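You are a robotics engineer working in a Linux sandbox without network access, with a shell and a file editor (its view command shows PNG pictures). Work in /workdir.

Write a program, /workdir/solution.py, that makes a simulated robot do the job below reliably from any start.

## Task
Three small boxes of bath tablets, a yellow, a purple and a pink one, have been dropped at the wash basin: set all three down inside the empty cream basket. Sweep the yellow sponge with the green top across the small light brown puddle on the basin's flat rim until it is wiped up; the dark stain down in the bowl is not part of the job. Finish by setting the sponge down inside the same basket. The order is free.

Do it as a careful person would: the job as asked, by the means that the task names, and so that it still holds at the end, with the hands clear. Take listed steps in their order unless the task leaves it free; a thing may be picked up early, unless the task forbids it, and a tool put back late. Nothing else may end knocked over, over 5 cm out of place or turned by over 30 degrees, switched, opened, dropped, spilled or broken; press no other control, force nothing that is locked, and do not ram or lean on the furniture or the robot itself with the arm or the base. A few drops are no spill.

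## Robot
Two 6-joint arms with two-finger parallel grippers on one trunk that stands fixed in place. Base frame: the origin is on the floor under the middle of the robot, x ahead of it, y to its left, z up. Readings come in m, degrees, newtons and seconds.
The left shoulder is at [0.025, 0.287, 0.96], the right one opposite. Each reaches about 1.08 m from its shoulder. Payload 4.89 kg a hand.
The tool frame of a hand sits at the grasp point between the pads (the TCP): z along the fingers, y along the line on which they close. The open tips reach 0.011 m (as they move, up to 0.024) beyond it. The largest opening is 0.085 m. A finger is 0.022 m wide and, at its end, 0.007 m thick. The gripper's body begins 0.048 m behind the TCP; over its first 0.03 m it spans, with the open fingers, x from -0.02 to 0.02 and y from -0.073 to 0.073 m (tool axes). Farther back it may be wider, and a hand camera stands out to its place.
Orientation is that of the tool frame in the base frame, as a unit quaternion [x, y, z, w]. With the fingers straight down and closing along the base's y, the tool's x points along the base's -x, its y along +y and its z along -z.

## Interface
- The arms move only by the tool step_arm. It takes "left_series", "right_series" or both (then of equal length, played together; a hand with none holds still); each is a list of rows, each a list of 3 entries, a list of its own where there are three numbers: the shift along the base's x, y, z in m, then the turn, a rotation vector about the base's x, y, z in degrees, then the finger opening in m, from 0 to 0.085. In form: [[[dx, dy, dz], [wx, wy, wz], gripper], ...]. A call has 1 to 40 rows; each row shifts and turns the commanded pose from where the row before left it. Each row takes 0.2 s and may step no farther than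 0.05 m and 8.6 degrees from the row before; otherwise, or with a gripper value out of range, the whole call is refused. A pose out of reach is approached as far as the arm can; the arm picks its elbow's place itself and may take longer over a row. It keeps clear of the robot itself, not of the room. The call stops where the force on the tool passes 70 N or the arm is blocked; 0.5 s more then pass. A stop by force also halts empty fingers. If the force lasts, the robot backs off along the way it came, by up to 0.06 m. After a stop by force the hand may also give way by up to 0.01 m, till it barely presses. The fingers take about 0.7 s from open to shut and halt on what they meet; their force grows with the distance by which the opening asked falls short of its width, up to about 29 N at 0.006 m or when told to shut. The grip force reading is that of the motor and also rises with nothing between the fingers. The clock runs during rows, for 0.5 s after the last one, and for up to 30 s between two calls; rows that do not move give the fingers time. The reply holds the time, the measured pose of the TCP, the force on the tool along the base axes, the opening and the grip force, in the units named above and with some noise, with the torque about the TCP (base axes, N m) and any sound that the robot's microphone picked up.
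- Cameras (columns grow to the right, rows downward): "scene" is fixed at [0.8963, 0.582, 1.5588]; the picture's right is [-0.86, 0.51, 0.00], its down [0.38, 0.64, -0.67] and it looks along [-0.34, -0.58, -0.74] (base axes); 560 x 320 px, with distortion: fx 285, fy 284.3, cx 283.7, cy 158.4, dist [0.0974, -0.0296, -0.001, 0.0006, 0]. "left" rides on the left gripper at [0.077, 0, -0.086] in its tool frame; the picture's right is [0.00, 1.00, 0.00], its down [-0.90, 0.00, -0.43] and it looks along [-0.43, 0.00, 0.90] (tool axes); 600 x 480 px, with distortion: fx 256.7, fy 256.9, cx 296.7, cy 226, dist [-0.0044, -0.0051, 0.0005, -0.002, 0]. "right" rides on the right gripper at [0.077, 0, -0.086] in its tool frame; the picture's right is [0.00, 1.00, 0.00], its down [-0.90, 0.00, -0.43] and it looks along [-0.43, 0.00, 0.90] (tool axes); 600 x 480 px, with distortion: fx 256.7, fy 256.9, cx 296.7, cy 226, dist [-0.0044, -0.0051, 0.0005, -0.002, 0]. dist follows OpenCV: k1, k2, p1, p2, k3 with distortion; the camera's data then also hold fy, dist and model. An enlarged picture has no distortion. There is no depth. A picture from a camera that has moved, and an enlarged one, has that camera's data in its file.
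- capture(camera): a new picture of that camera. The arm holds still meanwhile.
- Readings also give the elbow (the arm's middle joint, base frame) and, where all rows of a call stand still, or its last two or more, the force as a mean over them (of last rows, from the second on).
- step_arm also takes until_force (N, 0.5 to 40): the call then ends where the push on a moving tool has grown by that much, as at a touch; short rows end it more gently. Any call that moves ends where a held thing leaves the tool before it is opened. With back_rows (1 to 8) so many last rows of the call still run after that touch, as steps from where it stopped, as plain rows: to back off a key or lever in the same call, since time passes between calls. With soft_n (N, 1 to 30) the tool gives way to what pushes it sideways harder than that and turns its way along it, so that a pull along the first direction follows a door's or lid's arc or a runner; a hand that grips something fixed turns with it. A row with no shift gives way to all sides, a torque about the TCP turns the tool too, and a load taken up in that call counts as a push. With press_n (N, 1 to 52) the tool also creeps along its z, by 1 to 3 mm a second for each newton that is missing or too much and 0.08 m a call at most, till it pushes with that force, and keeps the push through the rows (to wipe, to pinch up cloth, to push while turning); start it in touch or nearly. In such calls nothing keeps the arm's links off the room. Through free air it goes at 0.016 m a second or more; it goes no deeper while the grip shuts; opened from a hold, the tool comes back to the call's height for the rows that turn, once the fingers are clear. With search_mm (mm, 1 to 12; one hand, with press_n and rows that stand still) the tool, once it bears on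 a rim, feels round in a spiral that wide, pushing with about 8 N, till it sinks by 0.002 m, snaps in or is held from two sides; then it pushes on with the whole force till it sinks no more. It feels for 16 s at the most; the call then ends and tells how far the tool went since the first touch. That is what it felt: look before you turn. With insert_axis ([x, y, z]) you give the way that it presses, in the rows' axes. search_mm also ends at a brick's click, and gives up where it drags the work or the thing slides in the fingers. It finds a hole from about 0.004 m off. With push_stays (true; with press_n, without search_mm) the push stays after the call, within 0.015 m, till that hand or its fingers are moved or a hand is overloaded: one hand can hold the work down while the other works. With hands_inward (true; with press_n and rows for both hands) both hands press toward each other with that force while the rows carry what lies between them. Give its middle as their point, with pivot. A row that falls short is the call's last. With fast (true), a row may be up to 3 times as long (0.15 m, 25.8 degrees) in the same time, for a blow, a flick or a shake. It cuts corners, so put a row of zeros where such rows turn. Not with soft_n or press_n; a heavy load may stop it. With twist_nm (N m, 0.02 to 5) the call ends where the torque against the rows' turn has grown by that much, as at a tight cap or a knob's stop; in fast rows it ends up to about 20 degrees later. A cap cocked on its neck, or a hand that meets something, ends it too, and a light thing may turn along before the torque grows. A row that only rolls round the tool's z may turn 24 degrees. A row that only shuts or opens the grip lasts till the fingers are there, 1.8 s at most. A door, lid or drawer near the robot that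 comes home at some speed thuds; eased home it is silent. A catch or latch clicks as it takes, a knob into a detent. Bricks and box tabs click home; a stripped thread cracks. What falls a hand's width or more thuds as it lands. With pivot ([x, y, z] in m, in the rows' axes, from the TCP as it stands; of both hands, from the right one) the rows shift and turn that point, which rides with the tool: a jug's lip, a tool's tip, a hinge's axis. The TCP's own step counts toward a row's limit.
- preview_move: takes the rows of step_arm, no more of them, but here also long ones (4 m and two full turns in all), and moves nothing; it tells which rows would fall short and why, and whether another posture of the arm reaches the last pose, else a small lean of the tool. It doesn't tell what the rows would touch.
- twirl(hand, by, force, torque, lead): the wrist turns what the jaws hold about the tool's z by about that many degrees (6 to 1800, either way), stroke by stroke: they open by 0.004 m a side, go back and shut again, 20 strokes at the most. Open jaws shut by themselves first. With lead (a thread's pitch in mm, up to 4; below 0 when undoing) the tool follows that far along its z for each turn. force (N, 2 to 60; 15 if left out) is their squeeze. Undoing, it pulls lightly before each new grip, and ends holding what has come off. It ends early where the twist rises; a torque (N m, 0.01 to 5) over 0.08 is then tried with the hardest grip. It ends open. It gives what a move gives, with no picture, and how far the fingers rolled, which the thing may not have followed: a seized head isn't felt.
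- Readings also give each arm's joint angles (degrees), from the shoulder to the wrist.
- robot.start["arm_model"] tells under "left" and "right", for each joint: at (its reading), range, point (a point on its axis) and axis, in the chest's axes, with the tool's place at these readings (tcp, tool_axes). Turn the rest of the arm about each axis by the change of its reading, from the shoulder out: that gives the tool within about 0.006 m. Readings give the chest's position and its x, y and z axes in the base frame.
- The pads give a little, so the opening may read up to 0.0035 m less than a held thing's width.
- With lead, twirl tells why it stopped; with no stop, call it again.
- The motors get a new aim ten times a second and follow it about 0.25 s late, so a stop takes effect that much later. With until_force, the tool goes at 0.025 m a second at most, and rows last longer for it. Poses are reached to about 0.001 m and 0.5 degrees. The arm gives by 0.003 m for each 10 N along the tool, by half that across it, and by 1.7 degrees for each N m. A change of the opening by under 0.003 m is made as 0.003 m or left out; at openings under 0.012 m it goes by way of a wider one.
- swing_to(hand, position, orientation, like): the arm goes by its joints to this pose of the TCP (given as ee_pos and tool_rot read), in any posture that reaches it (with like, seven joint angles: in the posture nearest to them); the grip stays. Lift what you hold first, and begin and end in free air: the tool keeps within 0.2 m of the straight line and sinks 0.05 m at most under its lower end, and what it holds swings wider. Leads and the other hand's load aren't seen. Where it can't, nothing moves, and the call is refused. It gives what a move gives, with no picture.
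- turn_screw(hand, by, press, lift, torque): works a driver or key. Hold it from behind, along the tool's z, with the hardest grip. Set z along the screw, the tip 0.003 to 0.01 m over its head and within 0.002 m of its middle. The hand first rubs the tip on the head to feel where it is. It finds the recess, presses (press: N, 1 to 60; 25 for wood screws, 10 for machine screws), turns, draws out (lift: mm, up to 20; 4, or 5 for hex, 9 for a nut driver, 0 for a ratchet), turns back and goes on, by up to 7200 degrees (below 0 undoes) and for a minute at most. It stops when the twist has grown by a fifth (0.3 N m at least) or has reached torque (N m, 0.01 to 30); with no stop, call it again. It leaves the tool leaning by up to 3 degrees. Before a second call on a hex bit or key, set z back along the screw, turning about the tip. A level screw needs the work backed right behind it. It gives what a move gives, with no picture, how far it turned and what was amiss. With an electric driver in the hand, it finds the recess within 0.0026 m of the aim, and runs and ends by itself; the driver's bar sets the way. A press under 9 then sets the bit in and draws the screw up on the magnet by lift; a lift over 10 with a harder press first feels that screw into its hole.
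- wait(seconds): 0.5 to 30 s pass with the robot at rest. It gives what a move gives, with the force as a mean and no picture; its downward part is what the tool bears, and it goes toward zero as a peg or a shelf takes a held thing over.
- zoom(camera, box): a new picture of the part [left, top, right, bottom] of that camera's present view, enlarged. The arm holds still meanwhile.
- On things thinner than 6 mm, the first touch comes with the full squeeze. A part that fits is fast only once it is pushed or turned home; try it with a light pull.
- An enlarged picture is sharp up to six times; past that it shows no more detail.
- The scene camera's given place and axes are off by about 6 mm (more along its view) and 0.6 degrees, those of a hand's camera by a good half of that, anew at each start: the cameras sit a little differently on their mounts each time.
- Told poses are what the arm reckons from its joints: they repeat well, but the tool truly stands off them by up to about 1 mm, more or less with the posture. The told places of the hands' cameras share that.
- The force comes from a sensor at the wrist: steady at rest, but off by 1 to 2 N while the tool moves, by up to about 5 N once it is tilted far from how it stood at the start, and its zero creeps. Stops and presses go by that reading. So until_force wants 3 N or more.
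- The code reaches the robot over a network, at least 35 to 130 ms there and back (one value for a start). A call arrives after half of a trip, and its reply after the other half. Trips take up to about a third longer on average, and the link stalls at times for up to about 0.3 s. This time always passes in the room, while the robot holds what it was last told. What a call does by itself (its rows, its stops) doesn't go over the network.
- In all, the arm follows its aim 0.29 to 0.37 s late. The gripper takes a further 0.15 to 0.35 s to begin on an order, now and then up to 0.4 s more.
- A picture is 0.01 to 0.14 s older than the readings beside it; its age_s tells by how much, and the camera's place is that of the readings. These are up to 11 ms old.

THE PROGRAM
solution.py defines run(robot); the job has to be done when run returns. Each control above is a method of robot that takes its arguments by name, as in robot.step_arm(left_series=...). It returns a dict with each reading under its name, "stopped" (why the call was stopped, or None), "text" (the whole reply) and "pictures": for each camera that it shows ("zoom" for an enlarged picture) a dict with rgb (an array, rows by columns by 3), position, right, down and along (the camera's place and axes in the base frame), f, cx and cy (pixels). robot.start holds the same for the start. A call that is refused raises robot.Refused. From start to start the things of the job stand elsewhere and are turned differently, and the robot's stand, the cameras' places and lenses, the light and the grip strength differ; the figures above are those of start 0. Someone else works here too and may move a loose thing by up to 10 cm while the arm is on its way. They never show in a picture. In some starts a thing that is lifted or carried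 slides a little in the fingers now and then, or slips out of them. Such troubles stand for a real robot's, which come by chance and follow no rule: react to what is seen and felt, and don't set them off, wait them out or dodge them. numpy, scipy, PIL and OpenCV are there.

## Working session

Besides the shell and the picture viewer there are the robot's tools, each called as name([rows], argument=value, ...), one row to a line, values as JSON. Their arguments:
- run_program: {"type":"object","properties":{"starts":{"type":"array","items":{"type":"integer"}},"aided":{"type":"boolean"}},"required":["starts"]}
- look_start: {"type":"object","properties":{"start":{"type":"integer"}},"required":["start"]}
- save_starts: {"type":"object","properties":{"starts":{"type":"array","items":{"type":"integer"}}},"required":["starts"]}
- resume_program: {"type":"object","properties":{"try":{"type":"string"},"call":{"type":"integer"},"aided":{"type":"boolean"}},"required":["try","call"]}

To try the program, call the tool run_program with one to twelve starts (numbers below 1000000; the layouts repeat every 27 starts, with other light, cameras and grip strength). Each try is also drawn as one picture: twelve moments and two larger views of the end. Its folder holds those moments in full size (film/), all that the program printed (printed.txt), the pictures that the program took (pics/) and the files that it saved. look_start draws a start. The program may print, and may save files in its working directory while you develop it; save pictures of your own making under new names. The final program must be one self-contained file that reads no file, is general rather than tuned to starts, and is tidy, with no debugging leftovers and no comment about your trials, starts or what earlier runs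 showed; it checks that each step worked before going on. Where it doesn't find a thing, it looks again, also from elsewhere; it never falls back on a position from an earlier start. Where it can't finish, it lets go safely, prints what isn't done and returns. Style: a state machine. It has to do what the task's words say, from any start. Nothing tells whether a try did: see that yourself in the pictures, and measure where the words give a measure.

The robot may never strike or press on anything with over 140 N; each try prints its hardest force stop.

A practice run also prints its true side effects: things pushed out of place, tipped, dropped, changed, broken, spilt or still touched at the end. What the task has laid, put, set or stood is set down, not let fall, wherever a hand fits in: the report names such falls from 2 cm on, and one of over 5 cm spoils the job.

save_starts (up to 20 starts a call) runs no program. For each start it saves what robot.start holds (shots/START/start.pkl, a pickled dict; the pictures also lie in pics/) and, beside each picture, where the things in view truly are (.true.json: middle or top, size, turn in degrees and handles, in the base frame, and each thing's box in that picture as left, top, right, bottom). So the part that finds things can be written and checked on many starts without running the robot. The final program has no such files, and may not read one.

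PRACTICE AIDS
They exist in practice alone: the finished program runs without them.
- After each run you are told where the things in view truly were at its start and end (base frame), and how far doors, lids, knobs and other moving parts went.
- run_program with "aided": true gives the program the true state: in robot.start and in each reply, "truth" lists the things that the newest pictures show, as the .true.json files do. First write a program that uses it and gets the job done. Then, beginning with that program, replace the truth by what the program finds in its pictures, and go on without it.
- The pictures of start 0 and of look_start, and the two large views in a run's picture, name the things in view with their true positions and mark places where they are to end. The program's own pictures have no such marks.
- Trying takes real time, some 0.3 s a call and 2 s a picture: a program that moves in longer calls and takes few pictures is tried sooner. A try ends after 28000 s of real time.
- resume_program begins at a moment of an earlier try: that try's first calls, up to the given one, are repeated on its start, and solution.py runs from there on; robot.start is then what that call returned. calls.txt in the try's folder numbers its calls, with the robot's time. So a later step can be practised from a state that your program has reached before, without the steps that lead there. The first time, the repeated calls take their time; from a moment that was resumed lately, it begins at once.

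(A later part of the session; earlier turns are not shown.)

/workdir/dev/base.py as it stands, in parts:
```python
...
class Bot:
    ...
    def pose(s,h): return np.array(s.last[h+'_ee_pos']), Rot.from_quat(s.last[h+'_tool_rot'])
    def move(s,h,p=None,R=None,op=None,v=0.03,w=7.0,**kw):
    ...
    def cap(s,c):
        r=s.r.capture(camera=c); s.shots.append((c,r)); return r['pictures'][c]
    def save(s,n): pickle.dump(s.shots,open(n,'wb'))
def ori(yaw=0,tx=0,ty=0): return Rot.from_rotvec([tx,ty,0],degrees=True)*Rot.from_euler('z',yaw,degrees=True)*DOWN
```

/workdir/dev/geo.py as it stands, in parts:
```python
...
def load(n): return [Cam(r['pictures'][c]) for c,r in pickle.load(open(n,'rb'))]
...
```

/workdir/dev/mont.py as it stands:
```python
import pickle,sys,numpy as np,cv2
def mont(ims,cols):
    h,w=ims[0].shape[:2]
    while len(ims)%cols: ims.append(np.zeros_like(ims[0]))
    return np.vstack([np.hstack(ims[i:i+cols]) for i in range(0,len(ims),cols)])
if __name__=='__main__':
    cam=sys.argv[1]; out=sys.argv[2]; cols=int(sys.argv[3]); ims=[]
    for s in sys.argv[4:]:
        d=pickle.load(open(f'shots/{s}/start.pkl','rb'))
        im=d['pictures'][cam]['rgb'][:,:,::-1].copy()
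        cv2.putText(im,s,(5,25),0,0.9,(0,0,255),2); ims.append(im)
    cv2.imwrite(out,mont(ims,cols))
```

run_program(starts=[0], aided=true)

```text
start 0: the program ran to its end; ended at 62 s after 42 calls; force stops 0; side effects: sponge is still touched; picture: runs/004_start0/film.png
truly, at the start (base frame, m): yuzu bath tablet box middle [0.854, 0.111, 0.673], turned 123.0 degrees; soap basket top [0.775, 0.355, 0.793], turned -84.0 degrees; lavender bath tablet box middle [0.746, -0.012, 0.673], turned -111.0 degrees; blossom bath tablet box middle [0.825, -0.083, 0.673], turned 177.0 degrees; sponge middle [0.75, -0.37, 0.806]; hand towel middle [0.623, -0.471, 1.028], its own corners [[0.677, -0.441, 0.791], [0.555, -0.466, 0.771], [0.555, -0.475, 0.836], [0.686, -0.483, 0.842]], 5% lying open; soap basket middle [0.771, 0.354, 0.833], turned -84.0 degrees; toothbrush middle [0.851, -0.376, 0.885], turned 10.0 degrees
truly, at the end (base frame, m): yuzu bath tablet box middle [0.854, 0.111, 0.673], turned 123.0 degrees; soap basket top [0.775, 0.355, 0.793], turned -84.0 degrees; lavender bath tablet box middle [0.746, -0.012, 0.673], turned -111.0 degrees; blossom bath tablet box middle [0.825, -0.083, 0.673], turned 177.0 degrees; sponge middle [0.751, -0.164, 0.876]; toothbrush middle [0.911, -0.305, 0.875], turned -90.0 degrees; toothbrush middle [0.851, -0.376, 0.885], turned 10.0 degrees; toothbrush middle [0.913, -0.335, 0.875], turned -30.0 degrees; clear toothbrush stand middle [0.915, -0.318, 0.82], turned -90.0 degrees; white toothbrush stand middle [0.85, -0.372, 0.812], turned -80.0 degrees; toothpaste tube middle [0.875, -0.418, 0.867], turned -100.0 degrees; pop-up plug middle [0.872, -0.021, 0.652], slid to 0.012 (shut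 0.0, open 0.012); basin tap middle [1.031, -0.275, 0.917], turned to -0.0 degrees (shut 0.0, open 28.0); rinsing cup middle [0.795, -0.455, 0.833], turned -90.0 degrees; drain knob middle [1.037, 0.0, 0.878], slid to -0.0 (shut 0.0, open 0.024); soap basket middle [0.771, 0.354, 0.833], turned -84.0 degrees
truly, parts that move: washer power button slides from 0 (shut) to 3 (open) mm: -0 at the start, -0 to -0 on the way, -0 at the end; washer start button slides from 0 (shut) to 3 (open) mm: -0 at the start, -0 to -0 on the way, -0 at the end; mirror heater switch turns from -10 (shut) to 10 (open) degrees: -10 at the start, -10 to -10 on the way, -10 at the end; mirror light switch turns from -10 (shut) to 10 (open) degrees: -10 at the start, -10 to -10 on the way, -10 at the end; basin tap turns from 0 (shut) to 28 (open) degrees: -0 at the start, -0 to -0 on the way, -0 at the end; pop-up plug slides from 0 (shut) to 12 (open) mm: 12 at the start, 12 to 12 on the way, 12 at the end; drain knob slides from 0 (shut) to 24 (open) mm: -0 at the start, -0 to -0 on the way, -0 at the end
ight_joint angles: [6.8, 45.0, 0.0, 82.4, 121.6, 128.0, -81.1]
right_elbow: [0.3581, -0.3771, 1.2601]
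right joints allow a turn about the tool's z of: [250.0, -90.0]
chest position: [-0.0001, -0.0001, 0.96]
chest axes: [[1.0, 0.0, 0.0002], [0.0, 1.0, -0.0001], [-0.0002, 0.0001, 1.0]]
right [ 0.749 -0.353  0.861] err 0.0019 0.6 [6.7, 41.6, 0.0, 82.1, 119.0, 127.5, -81.5] [-0.6, 1.5, -0.8] []
right [ 0.721 -0.27   0.9  ] err 0.0007 0.1 [13.7, 38.9, 0.0, 78.7, 107.1, 126.7, -72.9] [-0.7, 1.4, -0.8] []
right [ 0.75  -0.353  0.842] err 0.0004 0.3 [6.7, 43.3, 0.0, 82.0, 119.9, 127.6, -81.5] [-0.7, 2.1, -0.4] []
STOP stopped in row 6 (right hand): the force on the tool changed by as much as was asked; the commanded pose now lies on the row's line, as far along as the tool got
right [ 0.75  -0.353  0.828] err 0.0164 0.4 [6.8, 44.4, 0.0, 82.7, 122.1, 128.0, -81.4] [-0.3, 1.2, 1.9] []
time_s: 52.9
left_ee_pos: [0.5991, 0.3008, 1.1005]
left_tool_rot: [0.268, 0.963, -0.002, 0.002]
left_contact_force: [0.2, -0.2, -0.3]
left_ft_torque: [0.03, 0.03, -0.01]
left_opening: 0.0852
left_grasp_force: 0.1
left_joint angles: [-1.7, 6.1, 0.0, 89.8, 96.0, 89.7, -32.8]
left_elbow: [0.1061, 0.414, 1.3831]
right_ee_pos: [0.7489, -0.3521, 0.8231]
right_tool_rot: [-0.667, 0.669, -0.232, -0.232]
right_contact_force: [-3.5, 1.4, 6.2]
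right_ft_torque: [-0.18, 0.01, 0.08]
right_opening: 0.042
right_grasp_force: 7.8
right_joint angles: [6.8, 44.8, 0.0, 82.7, 122.2, 128.0, -81.2]
right_elbow: [0.357, -0.3769, 1.2609]
right joints allow a turn about the tool's z of: [250.0, -90.0]
chest position: [0.0, -0.0, 0.96]
chest axes: [[1.0, 0.0, 0.0002], [0.0, 1.0, -0.0001], [-0.0002, 0.0001, 1.0]]
right [ 0.749 -0.353  0.861] err 0.0025 0.6 [6.7, 41.6, 0.0, 82.3, 119.4, 127.6, -82.1] [-1.1, 1.0, -0.3] []
right [ 0.72 -0.27  0.9 ] err 0.0007 0.3 [13.7, 39.0, 0.0, 78.5, 106.7, 126.7, -72.9] [-0.7, 1.1, -0.7] []
right [ 0.75  -0.353  0.842] err 0.0002 0.4 [6.6, 43.2, 0.0, 82.2, 120.3, 127.4, -81.4] [-0.9, 1.6, 0.0] []
STOP stopped in row 6 (right hand): the force on the tool changed by as much as was asked; the commanded pose now lies on the row's line, as far along as the tool got
right [ 0.75  -0.353  0.828] err 0.0165 0.3 [6.8, 44.5, 0.0, 82.3, 121.3, 127.9, -81.2] [-1.1, 1.9, 1.5] []
right [ 0.749 -0.328  0.882] err 0.0007 0.3 [8.6, 40.9, 0.0, 79.2, 113.7, 127.3, -79.1] [-1.0, 1.3, -1.2] []
right [ 0.75  -0.149  0.9  ] err 0.0009 0.2 [21.8, 50.1, 0.0, 56.9, 90.7, 125.1, -63.0] [-0.4, 1.8, -0.6] []
```

```bash
cd /workdir; grep -v '^left_\|^chest\|elbow\|joint' runs/004_start0/printed.txt | cut -c1-220 | head -60; cat > dev/sm.py <<'E'
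import pickle,sys,cv2,numpy as np
sys.path.insert(0,'dev')
from mont import mont
sh=pickle.load(open(sys.argv[1],'rb'))
idx=[int(a) for a in sys.argv[4:]] or range(len(sh))
ims=[]
for i in idx:
    c,r=sh[i]; im=r['pictures'][c]['rgb'][:,:,::-1].copy()
    if c=='zoom': print({k:v for k,v in r['pictures'][c].items() if k!='rgb'},im.shape)
    im=cv2.resize(im,(600,480)); cv2.putText(im,str(i),(5,25),0,0.9,(0,0,255),2); ims.append(im)
cv2.imwrite(sys.argv[2],mont(ims,int(sys.argv[3])))
E
python3 dev/sm.py runs/004_start0/survey.pkl dev/m1.png 3 0 1 2 3 4 5 6 7 9
```

```text
{'name': 'soap basket', 'top': [0.775, 0.355, 0.793], 'size': [0.11, 0.24], 'yaw': -84.0}


{'name': 'sponge', 'centre': [0.75, -0.37, 0.806], 'corners': [[0.78, -0.415, 0.793], [0.78, -0.325, 0.793], [0.72, -0.325, 0.793], [0.72, -0.415, 0.819]], 'top_z': 0.822}
{'name': 'hand towel', 'centre': [0.623, -0.471, 1.028], 'corners': [[0.694, -0.484, 1.131], [0.677, -0.441, 0.791], [0.548, -0.46, 0.904], [0.555, -0.482, 1.222]], 'top_z': 1.259, 'own_corners': [[0.677, -0.441, 0.791],
{'name': 'soap basket', 'centre': [0.771, 0.354, 0.833], 'size': [0.135, 0.278, 0.086], 'yaw': -84.0, 'tilt': 0, 'foot_top_z': [0.79, 0.876]}
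{'name': 'toothbrush', 'centre': [0.851, -0.376, 0.885], 'size': [0.01, 0.017, 0.175], 'yaw': 10.0, 'tilt': 0, 'foot_top_z': [0.798, 0.973]}
left [0.599 0.3   1.1  ] err 0.0008 0.5 [-1.7, 6.1, 0.0, 89.8, 96.0, 89.6, -32.9] [-0.5, -0.4, 0.0] []
right [ 0.621 -0.25   1.001] err 0.0011 0.4 [17.7, 23.2, 0.0, 87.1, 96.6, 125.9, -68.0] [-0.9, 1.4, 0.0] []
right [ 0.75  -0.309  0.885] err 0.0008 0.2 [10.1, 41.6, 0.0, 77.2, 111.1, 127.2, -77.1] [-0.8, 1.1, -0.1] []
right [ 0.75  -0.358  0.822] err 0.0005 0.3 [6.3, 44.7, 0.0, 83.2, 123.3, 127.7, -82.0] [-0.3, 1.4, 0.4] []
0.058 0.0569 3.6 [-0.4, 2.4, 1.9]
0.054 0.0552 3.8 [-0.3, 1.9, 2.1]
0.05 0.0516 4.6 [-0.8, 2.0, 3.0]
0.045 0.0439 6.6 [-1.0, 2.2, 4.1]
0.04 0.0415 7.5 [-0.4, 1.9, 4.4]
right [ 0.75  -0.359  0.839] err 0.0032 0.2 [6.3, 43.5, 0.0, 82.6, 121.2, 128.0, -82.0] [-1.1, 1.8, -0.8] []
0.0413 4.9
STOP stopped in row 6 (right hand): the force on the tool changed by as much as was asked; the commanded pose now lies on the row's line, as far along as the tool got
right [ 0.75  -0.356  0.828] err 0.0158 0.5 [6.6, 44.5, 0.0, 82.6, 122.0, 128.1, -81.7] [-0.8, 0.2, 1.8] []
time_s: 24.7
right_ee_pos: [0.7503, -0.3558, 0.8275]
right_tool_rot: [0.668, -0.668, 0.233, 0.233]
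right_contact_force: [-0.8, 0.2, 1.8]
right_ft_torque: [-0.15, -0.06, 0.06]
right_opening: 0.0415
right_grasp_force: 6.3
stopped in row 6 (right hand): the force on the tool changed by as much as was asked; the commanded pose now lies on the row's line, as far along as the tool got
time_s: 28.4
right_ee_pos: [0.6313, -0.3557, 0.8241]
right_tool_rot: [0.669, -0.668, 0.231, 0.231]
right_contact_force: [2.0, 1.7, 5.2]
right_ft_torque: [-0.18, -0.06, 0.04]
right_opening: 0.0415
right_grasp_force: 7.0
right [ 0.63  -0.356  0.861] err 0.003 0.1 [7.9, 29.4, 0.0, 103.8, 127.1, 127.7, -80.2] [-1.1, 1.6, -1.1] []
right [ 0.721 -0.27   0.9  ] err 0.0007 0.5 [13.6, 38.9, 0.0, 78.6, 106.8, 126.3, -73.0] [-0.5, 0.7, -0.4] []
right [ 0.75  -0.354  0.842] err 0.0009 0.2 [6.6, 43.2, 0.0, 82.3, 120.5, 127.6, -81.5] [-0.4, 1.5, -0.2] []
STOP stopped in row 6 (right hand): the force on the tool changed by as much as was asked; the commanded pose now lies on the row's line, as far along as the tool got
right [ 0.75  -0.353  0.829] err 0.0167 0.3 [6.7, 44.3, 0.0, 82.7, 122.0, 127.8, -81.3] [-0.2, 1.3, 1.2] []
time_s: 40.7
right_ee_pos: [0.7489, -0.3524, 0.8226]
right_tool_rot: [-0.668, 0.668, -0.23, -0.235]
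right_contact_force: [-3.6, 1.3, 5.9]
right_ft_torque: [-0.25, 0.03, 0.06]
right_opening: 0.042
right_grasp_force: 8.0
right [ 0.749 -0.353  0.861] err 0.0019 0.6 [6.7, 41.6, 0.0, 82.1, 119.0, 127.5, -81.5] [-0.6, 1.5, -0.8] []
right [ 0.721 -0.27   0.9  ] err 0.0007 0.1 [13.7, 38.9, 0.0, 78.7, 107.1, 126.7, -72.9] [-0.7, 1.4, -0.8] []
right [ 0.75  -0.353  0.842] err 0.0004 0.3 [6.7, 43.3, 0.0, 82.0, 119.9, 127.6, -81.5] [-0.7, 2.1, -0.4] []
STOP stopped in row 6 (right hand): the force on the tool changed by as much as was asked; the commanded pose now lies on the row's line, as far along as the tool got
right [ 0.75  -0.353  0.828] err 0.0164 0.4 [6.8, 44.4, 0.0, 82.7, 122.1, 128.0, -81.4] [-0.3, 1.2, 1.9] []
time_s: 52.9
right_ee_pos: [0.7489, -0.3521, 0.8231]
right_tool_rot: [-0.667, 0.669, -0.232, -0.232]
right_contact_force: [-3.5, 1.4, 6.2]
right_ft_torque: [-0.18, 0.01, 0.08]
right_opening: 0.042
right_grasp_force: 7.8
{'position': array([0.8963, 0.582 , 1.5588]), 'right': array([-0.8577,  0.5141,  0.    ]), 'down': array([ 0.3814,  0.6363, -0.6706]), 'along': array([-0.3448, -0.5751, -0.7419]), 'f': 458.0, 'cx': 131.0, 'cy': 187.5, 'age_s': 0.035} (318, 560, 3)
{'position': array([0.8963, 0.582 , 1.5588]), 'right': array([-0.8577,  0.5141,  0.    ]), 'down': array([ 0.3814,  0.6363, -0.6706]), 'along': array([-0.3448, -0.5751, -0.7419]), 'f': 1300.8, 'cx': 589.6, 'cy': 333.4, 'age_s': 0.02} (318, 560, 3)
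```

View /workdir/dev/m1.png

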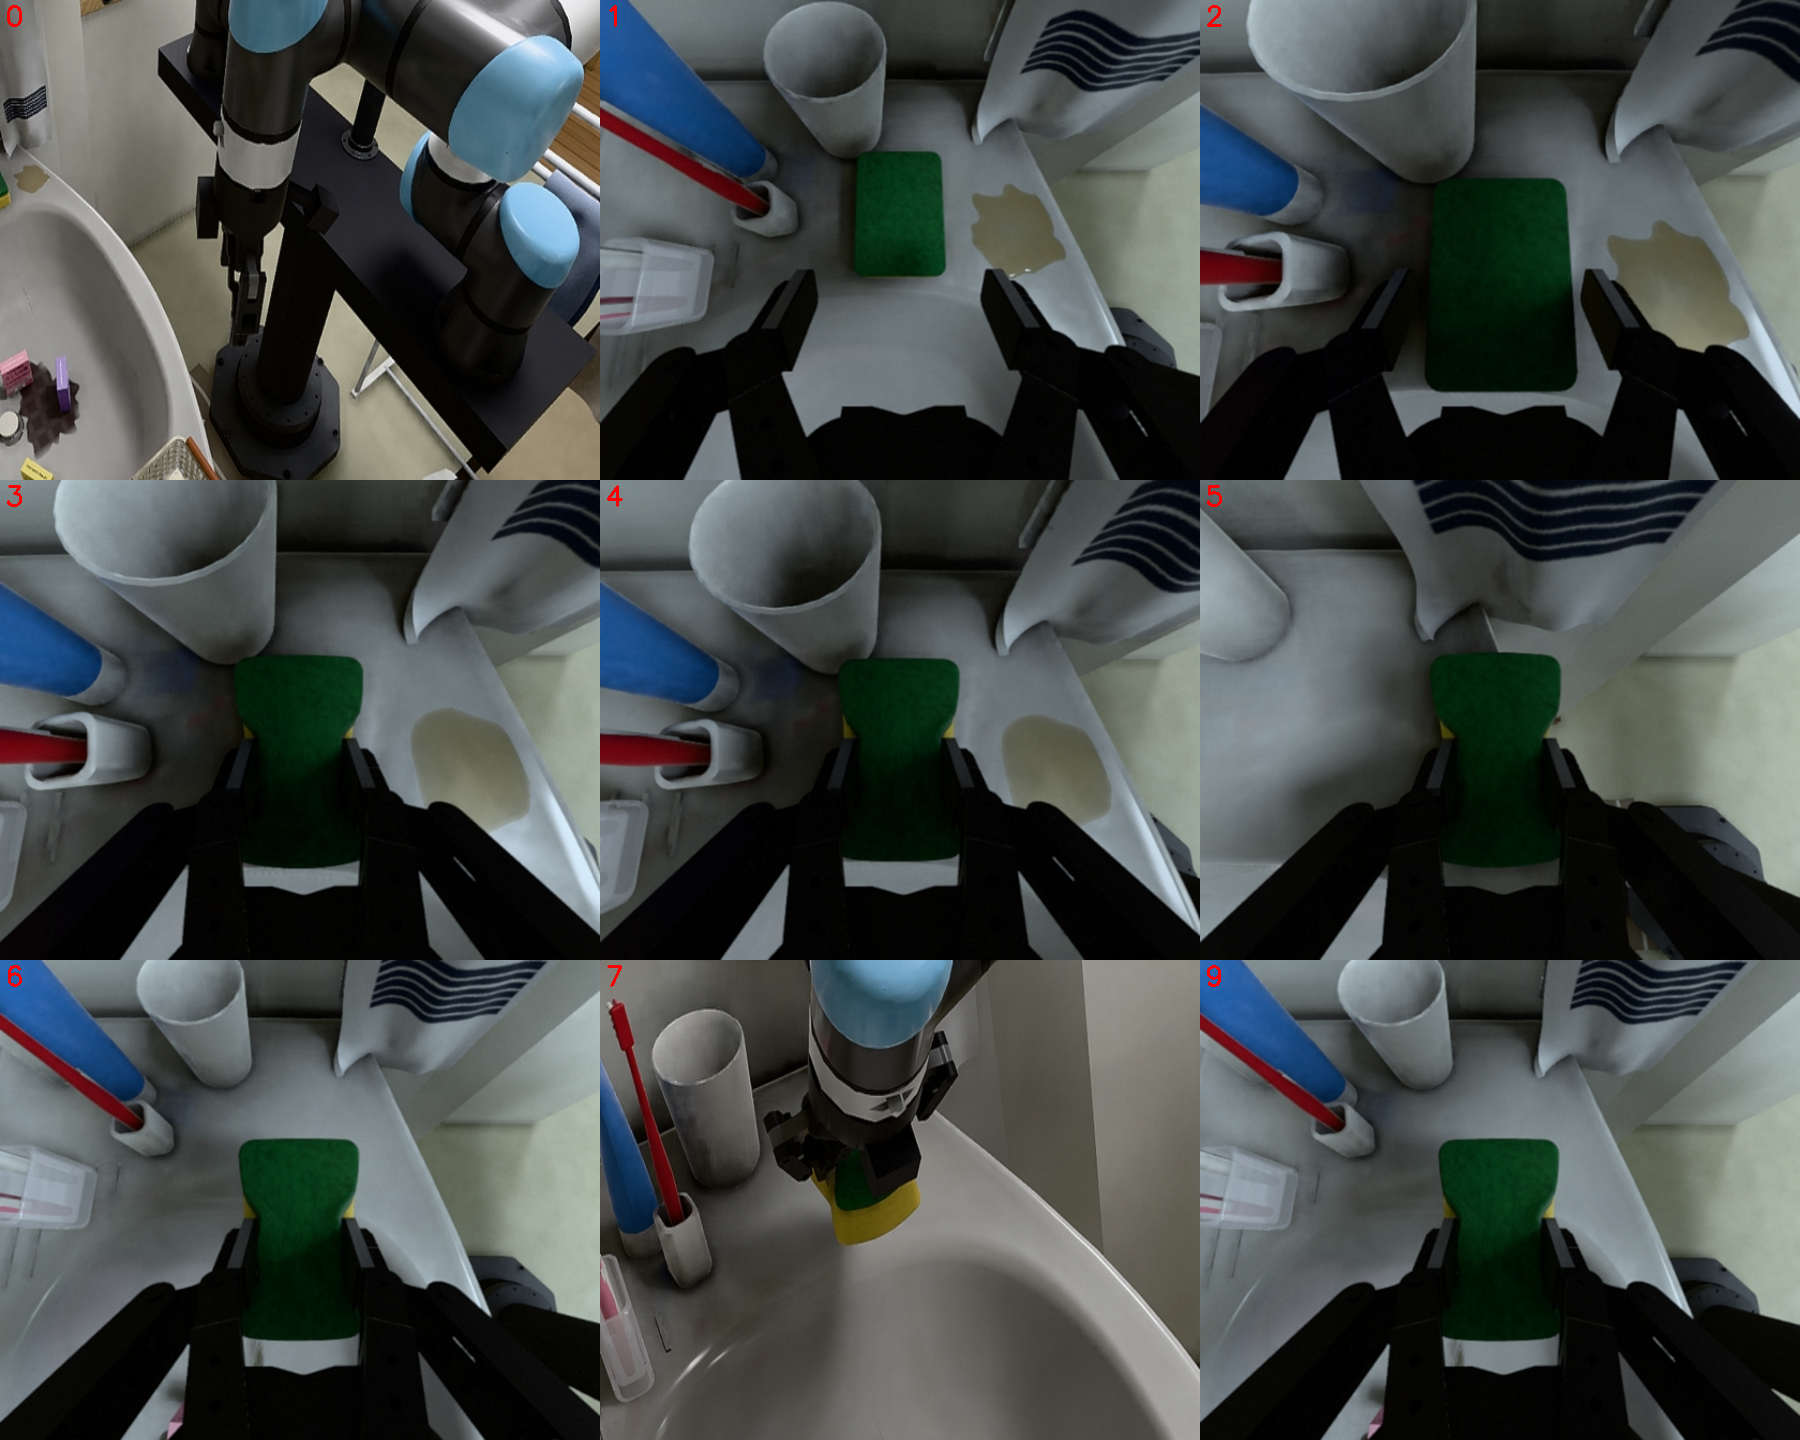

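```bash
cd /workdir; cat dev/base.py > solution.py; cat >> solution.py <<'E'
def run(robot):
    b=Bot(robot); out=[]
    b.move('right',[0.45,-0.3,1.15])
    def probe(pts,R,z0):
        ax=R.as_matrix()[:,2]
        b.move('left',[0.75,0.1,0.9],R,op=0.0)
        z=z0
        for x,y in pts:
            b.move('left',np.array([x,y,z])-0.024*ax,R)
            r=b.move('left',np.array([x,y,0.62])-0.024*ax,R,v=0.005,until_force=3)
            p,R1=b.pose('left'); tip=p+0.024*R1.as_matrix()[:,2]
            out.append((x,y,np.round(tip,4).tolist(),r['left_contact_force'],r['left_ft_torque']))
            z=tip[2]+0.012
            b.move('left',np.array([x,y,z])-0.024*ax,R)
        b.move('left',[0.75,0.1,0.9],R)
    probe([(x,0.05) for x in (0.56,0.575,0.585,0.595,0.605,0.615,0.625,0.64,0.655,0.67,0.70,0.74)],ori(90,0,20),0.81)
    probe([(x,0.05) for x in (0.98,0.965,0.955,0.945,0.935,0.92,0.905,0.89,0.87)],ori(90,0,-25),0.81)
    probe([(0.773,y) for y in (0.25,0.24,0.23,0.22,0.21,0.195,0.18,0.165,0.15,0.13,0.1)],ori(-90,25,0),0.81)
    probe([(0.773-0.6*r,-0.021+0.8*r) for r in (0.28,0.265,0.25,0.235,0.22,0.205,0.19,0.17,0.15)],ori(-53,20,15),0.81)
    probe([(0.773+0.6*r,-0.021+0.8*r) for r in (0.28,0.265,0.25,0.235,0.22,0.205,0.19,0.17,0.15)],ori(-127,20,-15),0.81)
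    for o in out: print('P',o)
E
```

```text
(no output)
```

run_program(starts=[10], aided=true)

```text
start 10: the program ran to its end; ended at 200 s after 171 calls; force stops 0; side effects: sponge was laid on the spill, not wiped over it; picture: runs/005_start10/film.png
truly, at the start (base frame, m): yuzu bath tablet box middle [0.799, -0.01, 0.673], turned -44.0 degrees; soap basket top [0.775, 0.355, 0.793], turned -84.0 degrees; lavender bath tablet box middle [0.67, -0.049, 0.673], turned -104.0 degrees; blossom bath tablet box middle [0.834, -0.131, 0.673], turned -120.0 degrees; sponge middle [0.75, -0.37, 0.806]; hand towel middle [0.623, -0.47, 1.028], its own corners [[0.677, -0.441, 0.791], [0.555, -0.466, 0.771], [0.555, -0.475, 0.836], [0.686, -0.483, 0.842]], 5% lying open; soap basket middle [0.771, 0.355, 0.833], turned -84.0 degrees; baby oil bottle middle [1.049, 0.329, 1.19], turned -91.0 degrees; soap bar middle [0.968, 0.25, 0.802], turned -70.0 degrees; lip balm stick middle [0.99, 0.3, 0.824], turned -90.0 degrees; toothbrush middle [0.851, -0.375, 0.885], turned 10.0 degrees; rinsing cup middle [0.795, -0.455, 0.833], turned -90.0 degrees; baby oil flip cap middle [1.048, 0.329, 1.256], turned to -0.0 degrees (shut 0.0, open 150.0)
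truly, at the end (base frame, m): yuzu bath tablet box middle [0.799, -0.01, 0.673], turned -44.0 degrees; soap basket top [0.787, 0.361, 0.793], turned -84.0 degrees; lavender bath tablet box middle [0.67, -0.049, 0.673], turned -104.0 degrees; blossom bath tablet box middle [0.834, -0.131, 0.673], turned -120.0 degrees; sponge middle [0.75, -0.37, 0.806]; soap basket middle [0.783, 0.361, 0.833], turned -84.0 degrees; soap bar middle [0.968, 0.25, 0.802], turned -70.0 degrees; lip balm stick middle [0.99, 0.3, 0.824], turned -90.0 degrees; hand towel middle [0.623, -0.47, 1.028], its own corners [[0.677, -0.441, 0.791], [0.555, -0.466, 0.771], [0.555, -0.475, 0.836], [0.686, -0.483, 0.842]], 5% lying open; pop-up plug middle [0.872, -0.021, 0.652], slid to 0.012 (shut 0.0, open 0.012); drain knob middle [1.037, 0.0, 0.878], slid to -0.0 (shut 0.0, open 0.024); left vanity door middle [0.69, 0.009, 0.424], turned to 0.0 degrees (shut 0.0, open 100.0)
truly, parts that move: baby oil flip cap turns from 0 (shut) to 150 (open) degrees: -0 at the start, -0 to -0 on the way, -0 at the end; pop-up plug slides from 0 (shut) to 12 (open) mm: 12 at the start, 12 to 12 on the way, 12 at the end; drain knob slides from 0 (shut) to 24 (open) mm: -0 at the start, -0 to -0 on the way, -0 at the end; left vanity door turns from 0 (shut) to 100 (open) degrees: 0 at the start, 0 to 0 on the way, 0 at the end; basin tap turns from 0 (shut) to 28 (open) degrees: -0 at the start, -0 to -0 on the way, -0 at the end
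5, -0.2], [-0.03, -0.07, -0.05])
P (0.773, 0.23, [0.7949, 0.2291, 0.7816], [-0.9, 0.7, 0.0], [-0.06, -0.08, -0.09])
P (0.773, 0.22, [0.7952, 0.2315, 0.7807], [-0.5, -0.4, -0.7], [0.05, -0.09, 0.0])
P (0.773, 0.21, [0.7954, 0.2335, 0.7797], [-0.8, 0.2, -0.6], [0.02, -0.13, -0.05])
P (0.773, 0.195, [0.7967, 0.2354, 0.7789], [-0.5, -0.5, -0.1], [0.06, -0.04, 0.04])
P (0.773, 0.18, [0.7972, 0.2376, 0.78], [-0.8, 0.3, -0.9], [0.01, -0.14, -0.05])
P (0.773, 0.165, [0.7973, 0.2398, 0.7771], [0.1, 0.5, -0.3], [-0.03, 0.0, -0.01])
P (0.773, 0.15, [0.7984, 0.2411, 0.7763], [-0.7, 0.3, -0.5], [-0.02, -0.08, -0.06])
P (0.773, 0.13, [0.7991, 0.2422, 0.7755], [-0.3, 0.1, -0.5], [0.0, -0.07, -0.01])
P (0.773, 0.1, [0.7992, 0.2426, 0.7743], [-0.6, 0.5, -0.7], [-0.03, -0.12, -0.06])
P (0.605, 0.20300000000000004, [0.7979, 0.2459, 0.7733], [-0.1, -0.1, -1.7], [0.09, -0.15, 0.03])
P (0.614, 0.19100000000000003, [0.7964, 0.2495, 0.7728], [-0.8, 0.0, -0.9], [0.05, -0.17, -0.02])
P (0.623, 0.17900000000000002, [0.7944, 0.252, 0.7707], [-0.5, -0.1, -1.1], [0.06, -0.13, 0.0])
P (0.632, 0.167, [0.793, 0.2551, 0.7698], [-0.6, 0.6, -0.6], [-0.02, -0.11, -0.07])
P (0.641, 0.15500000000000003, [0.7917, 0.2571, 0.7681], [-1.0, 0.2, -0.6], [0.02, -0.15, -0.05])
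P (0.65, 0.14300000000000002, [0.7898, 0.2588, 0.767], [-1.6, -1.1, -0.4], [-0.01, -0.12, -0.04])
P (0.659, 0.13100000000000003, [0.7897, 0.259, 0.7673], [-1.1, -2.1, -0.8], [-0.04, -0.05, -0.01])
P (0.671, 0.115, [0.7898, 0.2591, 0.7676], [-1.7, -2.6, -0.2], [-0.1, -0.02, -0.04])
P (0.683, 0.09899999999999999, [0.7897, 0.259, 0.768], [-0.4, -5.5, 0.8], [-0.11, -0.08, -0.12])
P (0.9410000000000001, 0.20300000000000004, [0.79, 0.2591, 0.7685], [0.2, -0.4, -0.3], [-0.02, -0.08, -0.06])
P (0.932, 0.19100000000000003, [0.7914, 0.2594, 0.7689], [0.0, -1.5, -0.5], [-0.03, -0.15, -0.09])
P (0.923, 0.17900000000000002, [0.7948, 0.2591, 0.7692], [-0.4, -0.5, -0.7], [-0.01, -0.13, -0.05])
P (0.914, 0.167, [0.7969, 0.2588, 0.7699], [-0.8, -0.8, -0.5], [0.03, -0.15, -0.04])
P (0.905, 0.15500000000000003, [0.7984, 0.2587, 0.7697], [-0.2, -2.1, 0.1], [-0.01, -0.09, -0.05])
P (0.896, 0.14300000000000002, [0.7999, 0.2588, 0.77], [0.3, -1.6, 0.2], [-0.08, -0.05, -0.07])
P (0.887, 0.13100000000000003, [0.8026, 0.2587, 0.7703], [-0.2, -1.3, -0.3], [-0.01, -0.11, -0.03])
P (0.875, 0.115, [0.804, 0.2586, 0.7697], [-2.0, -2.2, 0.5], [0.0, -0.12, -0.02])
P (0.863, 0.09899999999999999, [0.8058, 0.258, 0.7698], [-1.1, -0.8, -0.2], [-0.02, -0.15, -0.08])
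```

```bash
cd /workdir; grep '^P' runs/005_start10/printed.txt | head -24; grep -v '^P' runs/005_start10/printed.txt | sed -n 84,104p | cut -c1-170
```

```text
P (0.56, 0.05, [0.5603, 0.0503, 0.7913], [0.3, -1.5, 0.2], [0.23, 0.07, -0.04])
P (0.575, 0.05, [0.5749, 0.0498, 0.7914], [1.5, -1.3, 0.2], [0.13, 0.2, -0.04])
P (0.585, 0.05, [0.5853, 0.0499, 0.79], [1.0, -1.0, 0.1], [0.12, 0.17, -0.05])
P (0.595, 0.05, [0.5955, 0.0499, 0.7767], [0.5, -0.6, -2.1], [0.06, 0.16, -0.02])
P (0.605, 0.05, [0.6057, 0.0494, 0.7331], [1.7, -1.1, -1.5], [0.09, 0.14, -0.04])
P (0.615, 0.05, [0.6161, 0.0498, 0.6935], [1.8, -0.8, -1.7], [0.12, 0.18, -0.03])
P (0.625, 0.05, [0.6257, 0.0507, 0.6747], [2.1, -0.8, -1.3], [0.09, 0.18, -0.03])
P (0.64, 0.05, [0.6405, 0.0503, 0.6541], [1.5, -0.7, -0.6], [0.11, 0.17, -0.03])
P (0.655, 0.05, [0.6549, 0.0506, 0.6446], [0.5, -0.6, -0.8], [0.08, 0.1, -0.02])
P (0.67, 0.05, [0.6705, 0.0505, 0.6445], [0.0, -0.9, -0.4], [0.1, 0.08, -0.03])
P (0.7, 0.05, [0.7002, 0.0497, 0.6445], [0.4, 0.0, 0.1], [0.04, 0.18, 0.01])
P (0.74, 0.05, [0.7401, 0.0502, 0.6446], [1.1, -1.2, -0.1], [0.14, 0.18, -0.04])
P (0.98, 0.05, [0.98, 0.0507, 0.7919], [-1.7, 0.2, 1.0], [-0.03, -0.12, 0.0])
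P (0.965, 0.05, [0.9652, 0.0499, 0.7899], [-0.6, -0.2, 1.4], [0.02, -0.05, 0.0])
P (0.955, 0.05, [0.9544, 0.0498, 0.7725], [-1.3, -0.6, 0.5], [0.06, -0.12, 0.02])
P (0.945, 0.05, [0.9445, 0.0493, 0.7302], [-1.2, -0.9, -0.2], [0.09, -0.13, 0.03])
P (0.935, 0.05, [0.9348, 0.0496, 0.6943], [-3.6, 0.0, 0.4], [0.0, -0.17, -0.02])
P (0.92, 0.05, [0.9197, 0.0496, 0.6649], [-1.5, -0.2, 1.2], [-0.02, -0.09, 0.01])
P (0.905, 0.05, [0.9053, 0.0494, 0.6509], [-1.8, -0.2, 1.6], [0.02, -0.11, 0.01])
P (0.89, 0.05, [0.8903, 0.0499, 0.645], [-1.3, -0.4, 1.6], [0.03, -0.07, 0.02])
P (0.87, 0.05, [0.8703, 0.0495, 0.645], [-0.8, -0.7, 1.2], [0.06, -0.07, 0.02])
P (0.773, 0.25, [0.7935, 0.2235, 0.7842], [-1.1, 0.1, -0.8], [0.01, -0.16, -0.06])
P (0.773, 0.24, [0.7939, 0.226, 0.7835], [-0.6, 0.5, -0.2], [-0.03, -0.07, -0.05])
P (0.773, 0.23, [0.7949, 0.2291, 0.7816], [-0.9, 0.7, 0.0], [-0.06, -0.08, -0.09])
left [0.88  0.05  0.679] err 0.0003 0.4 [17.7, 70.2, 0.0, 58.7, 152.8, 97.2, 105.8] [-1.0, -0.3, -0.2] []
left [0.86  0.05  0.679] err 0.0004 0.5 [18.2, 68.0, 0.0, 64.0, 156.4, 97.5, 106.7] [-0.7, 0.4, -0.2] []
STOP stopped in row 5 (left hand): the force on the tool changed by as much as was asked; the commanded pose now lies on the row's line, as far along as the tool got
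left [0.86  0.05  0.667] err 0.025 0.5 [18.2, 69.3, 0.0, 63.4, 157.0, 97.6, 106.8] [-0.8, -0.7, 1.2] []
left [0.86  0.05  0.679] err 0.0005 0.8 [18.2, 68.0, 0.0, 63.4, 154.7, 97.6, 106.2] [-1.6, -0.4, 0.0] []
left [0.75 0.1  0.9 ] err 0.0005 0.3 [16.9, 35.2, 0.0, 90.4, 149.7, 96.8, 105.5] [-0.8, -0.3, 0.0] []
left [0.751 0.102 0.9  ] err 0.0022 109.0 [23.1, 39.3, 0.0, 85.6, 145.7, 117.7, 175.1] [-0.7, 0.1, -0.5] []
left [0.751 0.104 0.9  ] err 0.1532 108.6 [23.0, 39.3, 0.0, 85.6, 145.5, 117.9, 175.5] [-1.0, 0.5, -0.3] []
left [0.78  0.215 0.802] err 0.1626 97.7 [14.2, 47.8, 0.0, 95.2, 174.6, 117.8, 175.4] [-1.1, 0.1, -0.8] []
left [0.78  0.216 0.802] err 0.0297 97.7 [14.2, 47.8, 0.0, 95.2, 174.6, 117.7, 175.4] [-1.0, 0.2, -0.5] []
left [0.781 0.216 0.802] err 0.0219 97.7 [14.1, 47.8, 0.0, 95.2, 174.6, 117.7, 175.3] [-1.1, 0.0, -0.6] []
left [0.78  0.218 0.802] err 0.1605 97.7 [14.0, 47.8, 0.0, 95.3, 174.9, 117.6, 175.2] [-0.6, 0.5, -0.2] []
left [0.781 0.219 0.802] err 0.0207 97.6 [13.9, 47.9, 0.0, 95.5, 175.6, 117.4, 175.2] [-0.3, 0.1, -0.1] []
left [0.782 0.22  0.802] err 0.0178 97.5 [13.8, 47.9, 0.0, 95.5, 175.6, 117.4, 175.1] [-0.7, 0.0, -1.1] []
left [0.781 0.221 0.8  ] err 0.1581 97.2 [13.7, 48.1, 0.0, 95.4, 175.5, 117.6, 175.5] [-0.9, 0.7, 0.0] []
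left [0.781 0.221 0.8  ] err 0.0177 97.1 [13.8, 48.1, 0.0, 95.4, 175.5, 117.6, 175.5] [-0.7, 0.7, 0.2] []
left [0.782 0.222 0.8  ] err 0.0215 97.1 [13.7, 48.1, 0.0, 95.4, 175.5, 117.6, 175.5] [-1.0, 0.4, -0.4] []
left [0.781 0.223 0.799] err 0.1576 97.1 [13.6, 48.4, 0.0, 95.7, 176.8, 117.8, 175.3] [-0.5, -0.4, -0.7] []
left [0.782 0.224 0.799] err 0.0232 97.1 [13.5, 48.4, 0.0, 95.6, 176.6, 117.7, 175.2] [-0.2, -0.3, -0.9] []
left [0.782 0.224 0.798] err 0.0304 97.1 [13.5, 48.4, 0.0, 95.6, 176.6, 117.7, 175.2] [-0.1, -0.1, -1.0] []
left [0.782 0.225 0.798] err 0.1582 97.2 [13.4, 48.4, 0.0, 95.8, 176.9, 117.6, 175.1] [-0.8, 0.2, -0.6] []
```

```bash
cd /workdir; cat dev/base.py > solution.py; cat >> solution.py <<'E'
def run(robot):
    b=Bot(robot); out=[]
    b.move('right',[0.45,-0.3,1.15])
    def probe(pts,R,z0):
        ax=R.as_matrix()[:,2]
        b.move('left',[0.75,0.1,0.9],R,op=0.0)
        z=z0
        for x,y in pts:
            b.move('left',np.array([x,y,z])-0.024*ax,R)
            r=b.move('left',np.array([x,y,0.62])-0.024*ax,R,v=0.005,until_force=3)
            p,R1=b.pose('left'); tip=p+0.024*R1.as_matrix()[:,2]
            out.append((round(x,3),round(y,3),np.round(tip,4).tolist()))
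            z=tip[2]+0.012
            b.move('left',np.array([x,y,z])-0.024*ax,R)
        b.move('left',[0.75,0.1,0.9],R)
    probe([(0.773,y) for y in (0.25,0.24,0.23,0.22,0.21,0.195,0.18,0.165,0.15,0.13)],ori(0,30,0),0.81)
    probe([(0.773-0.6*r,-0.021+0.8*r) for r in (0.265,0.25,0.235,0.22,0.205,0.19,0.17,0.15)],ori(45,20,15),0.81)
    probe([(0.773+0.6*r,-0.021+0.8*r) for r in (0.265,0.25,0.235,0.22,0.205,0.19,0.17,0.15)],ori(-45,20,-15),0.81)
    for o in out: print('P',o)
E
```

```text
(no output)
```

run_program(starts=[10], aided=true)

```text
start 10: the program ran to its end; ended at 122 s after 85 calls; force stops 0; side effects: sponge was laid on the spill, not wiped over it; picture: runs/006_start10/film.png
truly, at the start (base frame, m): yuzu bath tablet box middle [0.799, -0.01, 0.673], turned -44.0 degrees; soap basket top [0.775, 0.355, 0.793], turned -84.0 degrees; lavender bath tablet box middle [0.67, -0.049, 0.673], turned -104.0 degrees; blossom bath tablet box middle [0.834, -0.131, 0.673], turned -120.0 degrees; sponge middle [0.75, -0.37, 0.806]; hand towel middle [0.623, -0.47, 1.028], its own corners [[0.677, -0.441, 0.791], [0.555, -0.466, 0.771], [0.555, -0.475, 0.836], [0.686, -0.483, 0.842]], 5% lying open; soap basket middle [0.771, 0.355, 0.833], turned -84.0 degrees; baby oil bottle middle [1.049, 0.329, 1.19], turned -91.0 degrees; soap bar middle [0.968, 0.25, 0.802], turned -70.0 degrees; lip balm stick middle [0.99, 0.3, 0.824], turned -90.0 degrees; toothbrush middle [0.851, -0.375, 0.885], turned 10.0 degrees; rinsing cup middle [0.795, -0.455, 0.833], turned -90.0 degrees; baby oil flip cap middle [1.048, 0.329, 1.256], turned to -0.0 degrees (shut 0.0, open 150.0)
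truly, at the end (base frame, m): yuzu bath tablet box middle [0.799, -0.01, 0.673], turned -44.0 degrees; soap basket top [0.775, 0.355, 0.793], turned -84.0 degrees; lavender bath tablet box middle [0.67, -0.049, 0.673], turned -104.0 degrees; blossom bath tablet box middle [0.834, -0.131, 0.673], turned -120.0 degrees; sponge middle [0.75, -0.37, 0.806]; soap basket middle [0.771, 0.355, 0.833], turned -84.0 degrees; hand towel middle [0.623, -0.47, 1.028], its own corners [[0.677, -0.441, 0.791], [0.555, -0.466, 0.771], [0.555, -0.475, 0.836], [0.686, -0.483, 0.842]], 5% lying open; soap bar middle [0.968, 0.25, 0.802], turned -70.0 degrees; pop-up plug middle [0.872, -0.021, 0.652], slid to 0.012 (shut 0.0, open 0.012); drain knob middle [1.037, 0.0, 0.878], slid to -0.0 (shut 0.0, open 0.024); lip balm stick middle [0.99, 0.3, 0.824], turned -90.0 degrees; toothbrush middle [0.911, -0.305, 0.875], turned -90.0 degrees
truly, parts that move: baby oil flip cap turns from 0 (shut) to 150 (open) degrees: -0 at the start, -0 to -0 on the way, -0 at the end; pop-up plug slides from 0 (shut) to 12 (open) mm: 12 at the start, 12 to 12 on the way, 12 at the end; drain knob slides from 0 (shut) to 24 (open) mm: -0 at the start, -0 to -0 on the way, -0 at the end; left vanity door turns from 0 (shut) to 100 (open) degrees: 0 at the start, 0 to 0 on the way, 0 at the end
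rce on the tool changed by as much as was asked; the commanded pose now lies on the row's line, as far along as the tool got
left [0.882 0.122 0.678] err 0.0361 0.4 [17.3, 72.6, 0.0, 49.0, 130.5, 113.1, -29.4] [-1.1, 0.3, 0.0] []
left [0.88  0.123 0.69 ] err 0.0008 0.2 [17.5, 71.5, 0.0, 49.3, 129.4, 113.7, -29.4] [0.0, -0.1, -1.5] []
left [0.87  0.107 0.69 ] err 0.0009 0.2 [18.8, 71.1, 0.0, 50.1, 129.2, 113.9, -28.0] [0.4, 0.9, -1.2] []
STOP stopped in row 7 (left hand): the force on the tool changed by as much as was asked; the commanded pose now lies on the row's line, as far along as the tool got
left [0.869 0.107 0.668] err 0.0259 0.4 [18.6, 72.8, 0.0, 50.1, 131.2, 113.2, -28.0] [-0.3, 0.2, 0.3] []
left [0.869 0.107 0.679] err 0.001 0.2 [18.7, 71.9, 0.0, 50.3, 130.6, 113.7, -28.0] [-0.9, 0.4, -1.6] []
left [0.857 0.091 0.68 ] err 0.0006 0.4 [20.1, 71.3, 0.0, 51.1, 129.8, 114.1, -26.5] [-0.1, 0.1, -0.9] []
STOP stopped in row 5 (left hand): the force on the tool changed by as much as was asked; the commanded pose now lies on the row's line, as far along as the tool got
left [0.857 0.091 0.667] err 0.0256 0.3 [20.1, 72.5, 0.0, 50.6, 130.5, 114.0, -26.5] [-0.3, 0.6, 0.5] []
left [0.856 0.091 0.679] err 0.0008 0.5 [20.0, 71.1, 0.0, 52.0, 131.1, 113.8, -27.1] [-0.5, -0.1, -1.1] []
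left [0.75 0.1  0.9 ] err 0.0005 0.3 [22.1, 41.5, 0.0, 74.3, 122.6, 113.8, -24.4] [0.0, 0.4, -1.0] []
P (0.773, 0.25, [0.7727, 0.25, 0.7297])
P (0.773, 0.24, [0.7734, 0.2397, 0.702])
P (0.773, 0.23, [0.7729, 0.2292, 0.688])
P (0.773, 0.22, [0.7731, 0.2199, 0.6763])
P (0.773, 0.21, [0.7726, 0.2097, 0.6636])
P (0.773, 0.195, [0.773, 0.1944, 0.6545])
P (0.773, 0.18, [0.7735, 0.1804, 0.6454])
P (0.773, 0.165, [0.7733, 0.1652, 0.6452])
P (0.773, 0.15, [0.773, 0.1492, 0.6454])
P (0.773, 0.13, [0.7724, 0.1296, 0.6453])
P (0.614, 0.191, [0.6146, 0.1916, 0.7925])
P (0.623, 0.179, [0.623, 0.1786, 0.785])
P (0.632, 0.167, [0.632, 0.1668, 0.7416])
P (0.641, 0.155, [0.6424, 0.1555, 0.6969])
P (0.65, 0.143, [0.6509, 0.1427, 0.6755])
P (0.659, 0.131, [0.6592, 0.1303, 0.6577])
P (0.671, 0.115, [0.6713, 0.1149, 0.6455])
P (0.683, 0.099, [0.6836, 0.0993, 0.6456])
P (0.932, 0.191, [0.9318, 0.1916, 0.7921])
P (0.923, 0.179, [0.9228, 0.1791, 0.7729])
P (0.914, 0.167, [0.9136, 0.167, 0.7258])
P (0.905, 0.155, [0.9053, 0.155, 0.6925])
P (0.896, 0.143, [0.8954, 0.1426, 0.6698])
P (0.887, 0.131, [0.8876, 0.1303, 0.656])
P (0.875, 0.115, [0.8746, 0.1151, 0.6458])
P (0.863, 0.099, [0.8628, 0.0994, 0.6456])
```

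```bash
cd /workdir; cat dev/base.py > solution.py; cat >> solution.py <<'E'
def run(robot):
    b=Bot(robot)
    R=Rot.from_euler('z',90,degrees=True)*ori(0,0,-60)
    b.move('left',[0.72,0.16,1.0],ori(90))
    b.move('right',[0.72,-0.1,1.05],ori(45))
    b.move('right',[0.72,-0.06,1.12],R)
    for yaw,op in ((90,0.085),(90,0.068),(90,0.03),(0,0.068),(-45,0.068),(-90,0.068)):
        b.move('left',[0.72,0.16,1.0],ori(yaw),op=op); b.last=robot.wait(seconds=1); b.cap('right')
    b.save('survey.pkl')
E
```

```text
(no output)
```

run_program(starts=[0], aided=true)

```text
start 0: the program ran to its end; ended at 31 s after 21 calls; force stops 0; side effects: ring towel is still touched; sponge was laid on the spill, not wiped over it; picture: runs/007_start0/film.png
truly, at the start (base frame, m): yuzu bath tablet box middle [0.854, 0.111, 0.673], turned 123.0 degrees; soap basket top [0.775, 0.355, 0.793], turned -84.0 degrees; lavender bath tablet box middle [0.746, -0.012, 0.673], turned -111.0 degrees; blossom bath tablet box middle [0.825, -0.083, 0.673], turned 177.0 degrees; sponge middle [0.75, -0.37, 0.806]; hand towel middle [0.623, -0.471, 1.028], its own corners [[0.677, -0.441, 0.791], [0.555, -0.466, 0.771], [0.555, -0.475, 0.836], [0.686, -0.483, 0.842]], 5% lying open; soap basket middle [0.771, 0.354, 0.833], turned -84.0 degrees; toothbrush middle [0.851, -0.376, 0.885], turned 10.0 degrees
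truly, at the end (base frame, m): yuzu bath tablet box middle [0.854, 0.111, 0.673], turned 123.0 degrees; soap basket top [0.775, 0.355, 0.793], turned -84.0 degrees; lavender bath tablet box middle [0.746, -0.012, 0.673], turned -111.0 degrees; blossom bath tablet box middle [0.825, -0.083, 0.673], turned 177.0 degrees; sponge middle [0.75, -0.37, 0.806]; soap basket middle [0.771, 0.354, 0.833], turned -84.0 degrees; soap bar middle [0.968, 0.25, 0.802], turned -70.0 degrees; mirror heater switch middle [1.003, 0.228, 1.179], turned to -10.0 degrees (shut -10.0, open 10.0); lip balm stick middle [0.99, 0.3, 0.824], turned -90.0 degrees; mirror light switch middle [1.003, 0.228, 1.214], turned to -10.0 degrees (shut -10.0, open 10.0); drain knob middle [1.037, 0.0, 0.878], slid to -0.0 (shut 0.0, open 0.024); toothbrush middle [0.911, -0.305, 0.875], turned -90.0 degrees; baby oil bottle middle [1.049, 0.329, 1.19], turned -91.0 degrees; toothbrush middle [0.851, -0.376, 0.885], turned 10.0 degrees; toothbrush middle [0.913, -0.335, 0.875], turned -30.0 degrees; pop-up plug middle [0.872, -0.021, 0.652], slid to 0.012 (shut 0.0, open 0.012)
truly, parts that move: mirror heater switch turns from -10 (shut) to 10 (open) degrees: -10 at the start, -10 to -10 on the way, -10 at the end; mirror light switch turns from -10 (shut) to 10 (open) degrees: -10 at the start, -10 to -10 on the way, -10 at the end; drain knob slides from 0 (shut) to 24 (open) mm: -0 at the start, -0 to -0 on the way, -0 at the end; pop-up plug slides from 0 (shut) to 12 (open) mm: 12 at the start, 12 to 12 on the way, 12 at the end; basin tap turns from 0 (shut) to 28 (open) degrees: -0 at the start, -0 to -0 on the way, -0 at the end
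left [0.721 0.16  1.   ] err 0.0008 0.3 [10.5, 30.3, 0.0, 72.2, 102.4, 89.8, 100.7] [-0.4, -0.1, 0.1] []
right [ 0.72  -0.099  1.051] err 0.0009 0.3 [15.4, 33.0, 0.0, 60.4, 93.1, 90.1, -29.6] [-0.4, 0.1, 0.2] []
right [ 0.717 -0.052  1.122] err 0.0088 0.5 [1.7, 25.8, 0.0, 79.9, 108.8, 29.9, -86.9] [1.9, -1.5, -0.9] []
left [0.721 0.157 1.   ] err 0.0033 0.2 [11.3, 30.8, 0.0, 71.4, 102.3, 90.4, 101.4] [-0.3, 0.6, -0.4] []
left [0.72  0.159 1.   ] err 0.0006 0.5 [11.0, 30.7, 0.0, 71.4, 101.9, 90.3, 100.6] [0.0, 0.0, 0.0] []
left [0.72 0.16 1.  ] err 0.0003 0.1 [10.9, 30.7, 0.0, 71.6, 102.0, 90.1, 101.0] [-0.3, 0.0, -0.1] []
left [0.72 0.16 1.  ] err 0.0004 0.4 [10.9, 30.5, 0.0, 72.0, 102.6, 90.1, 11.0] [-0.3, -0.3, 0.4] []
left [0.72  0.16  1.001] err 0.0007 0.4 [11.0, 30.4, 0.0, 72.1, 102.8, 90.3, -34.1] [-0.3, -0.1, -0.1] []
left [0.72 0.16 1.  ] err 0.0005 0.5 [10.9, 30.4, 0.0, 72.2, 102.9, 90.0, -79.0] [0.1, -0.1, 0.0] []
```

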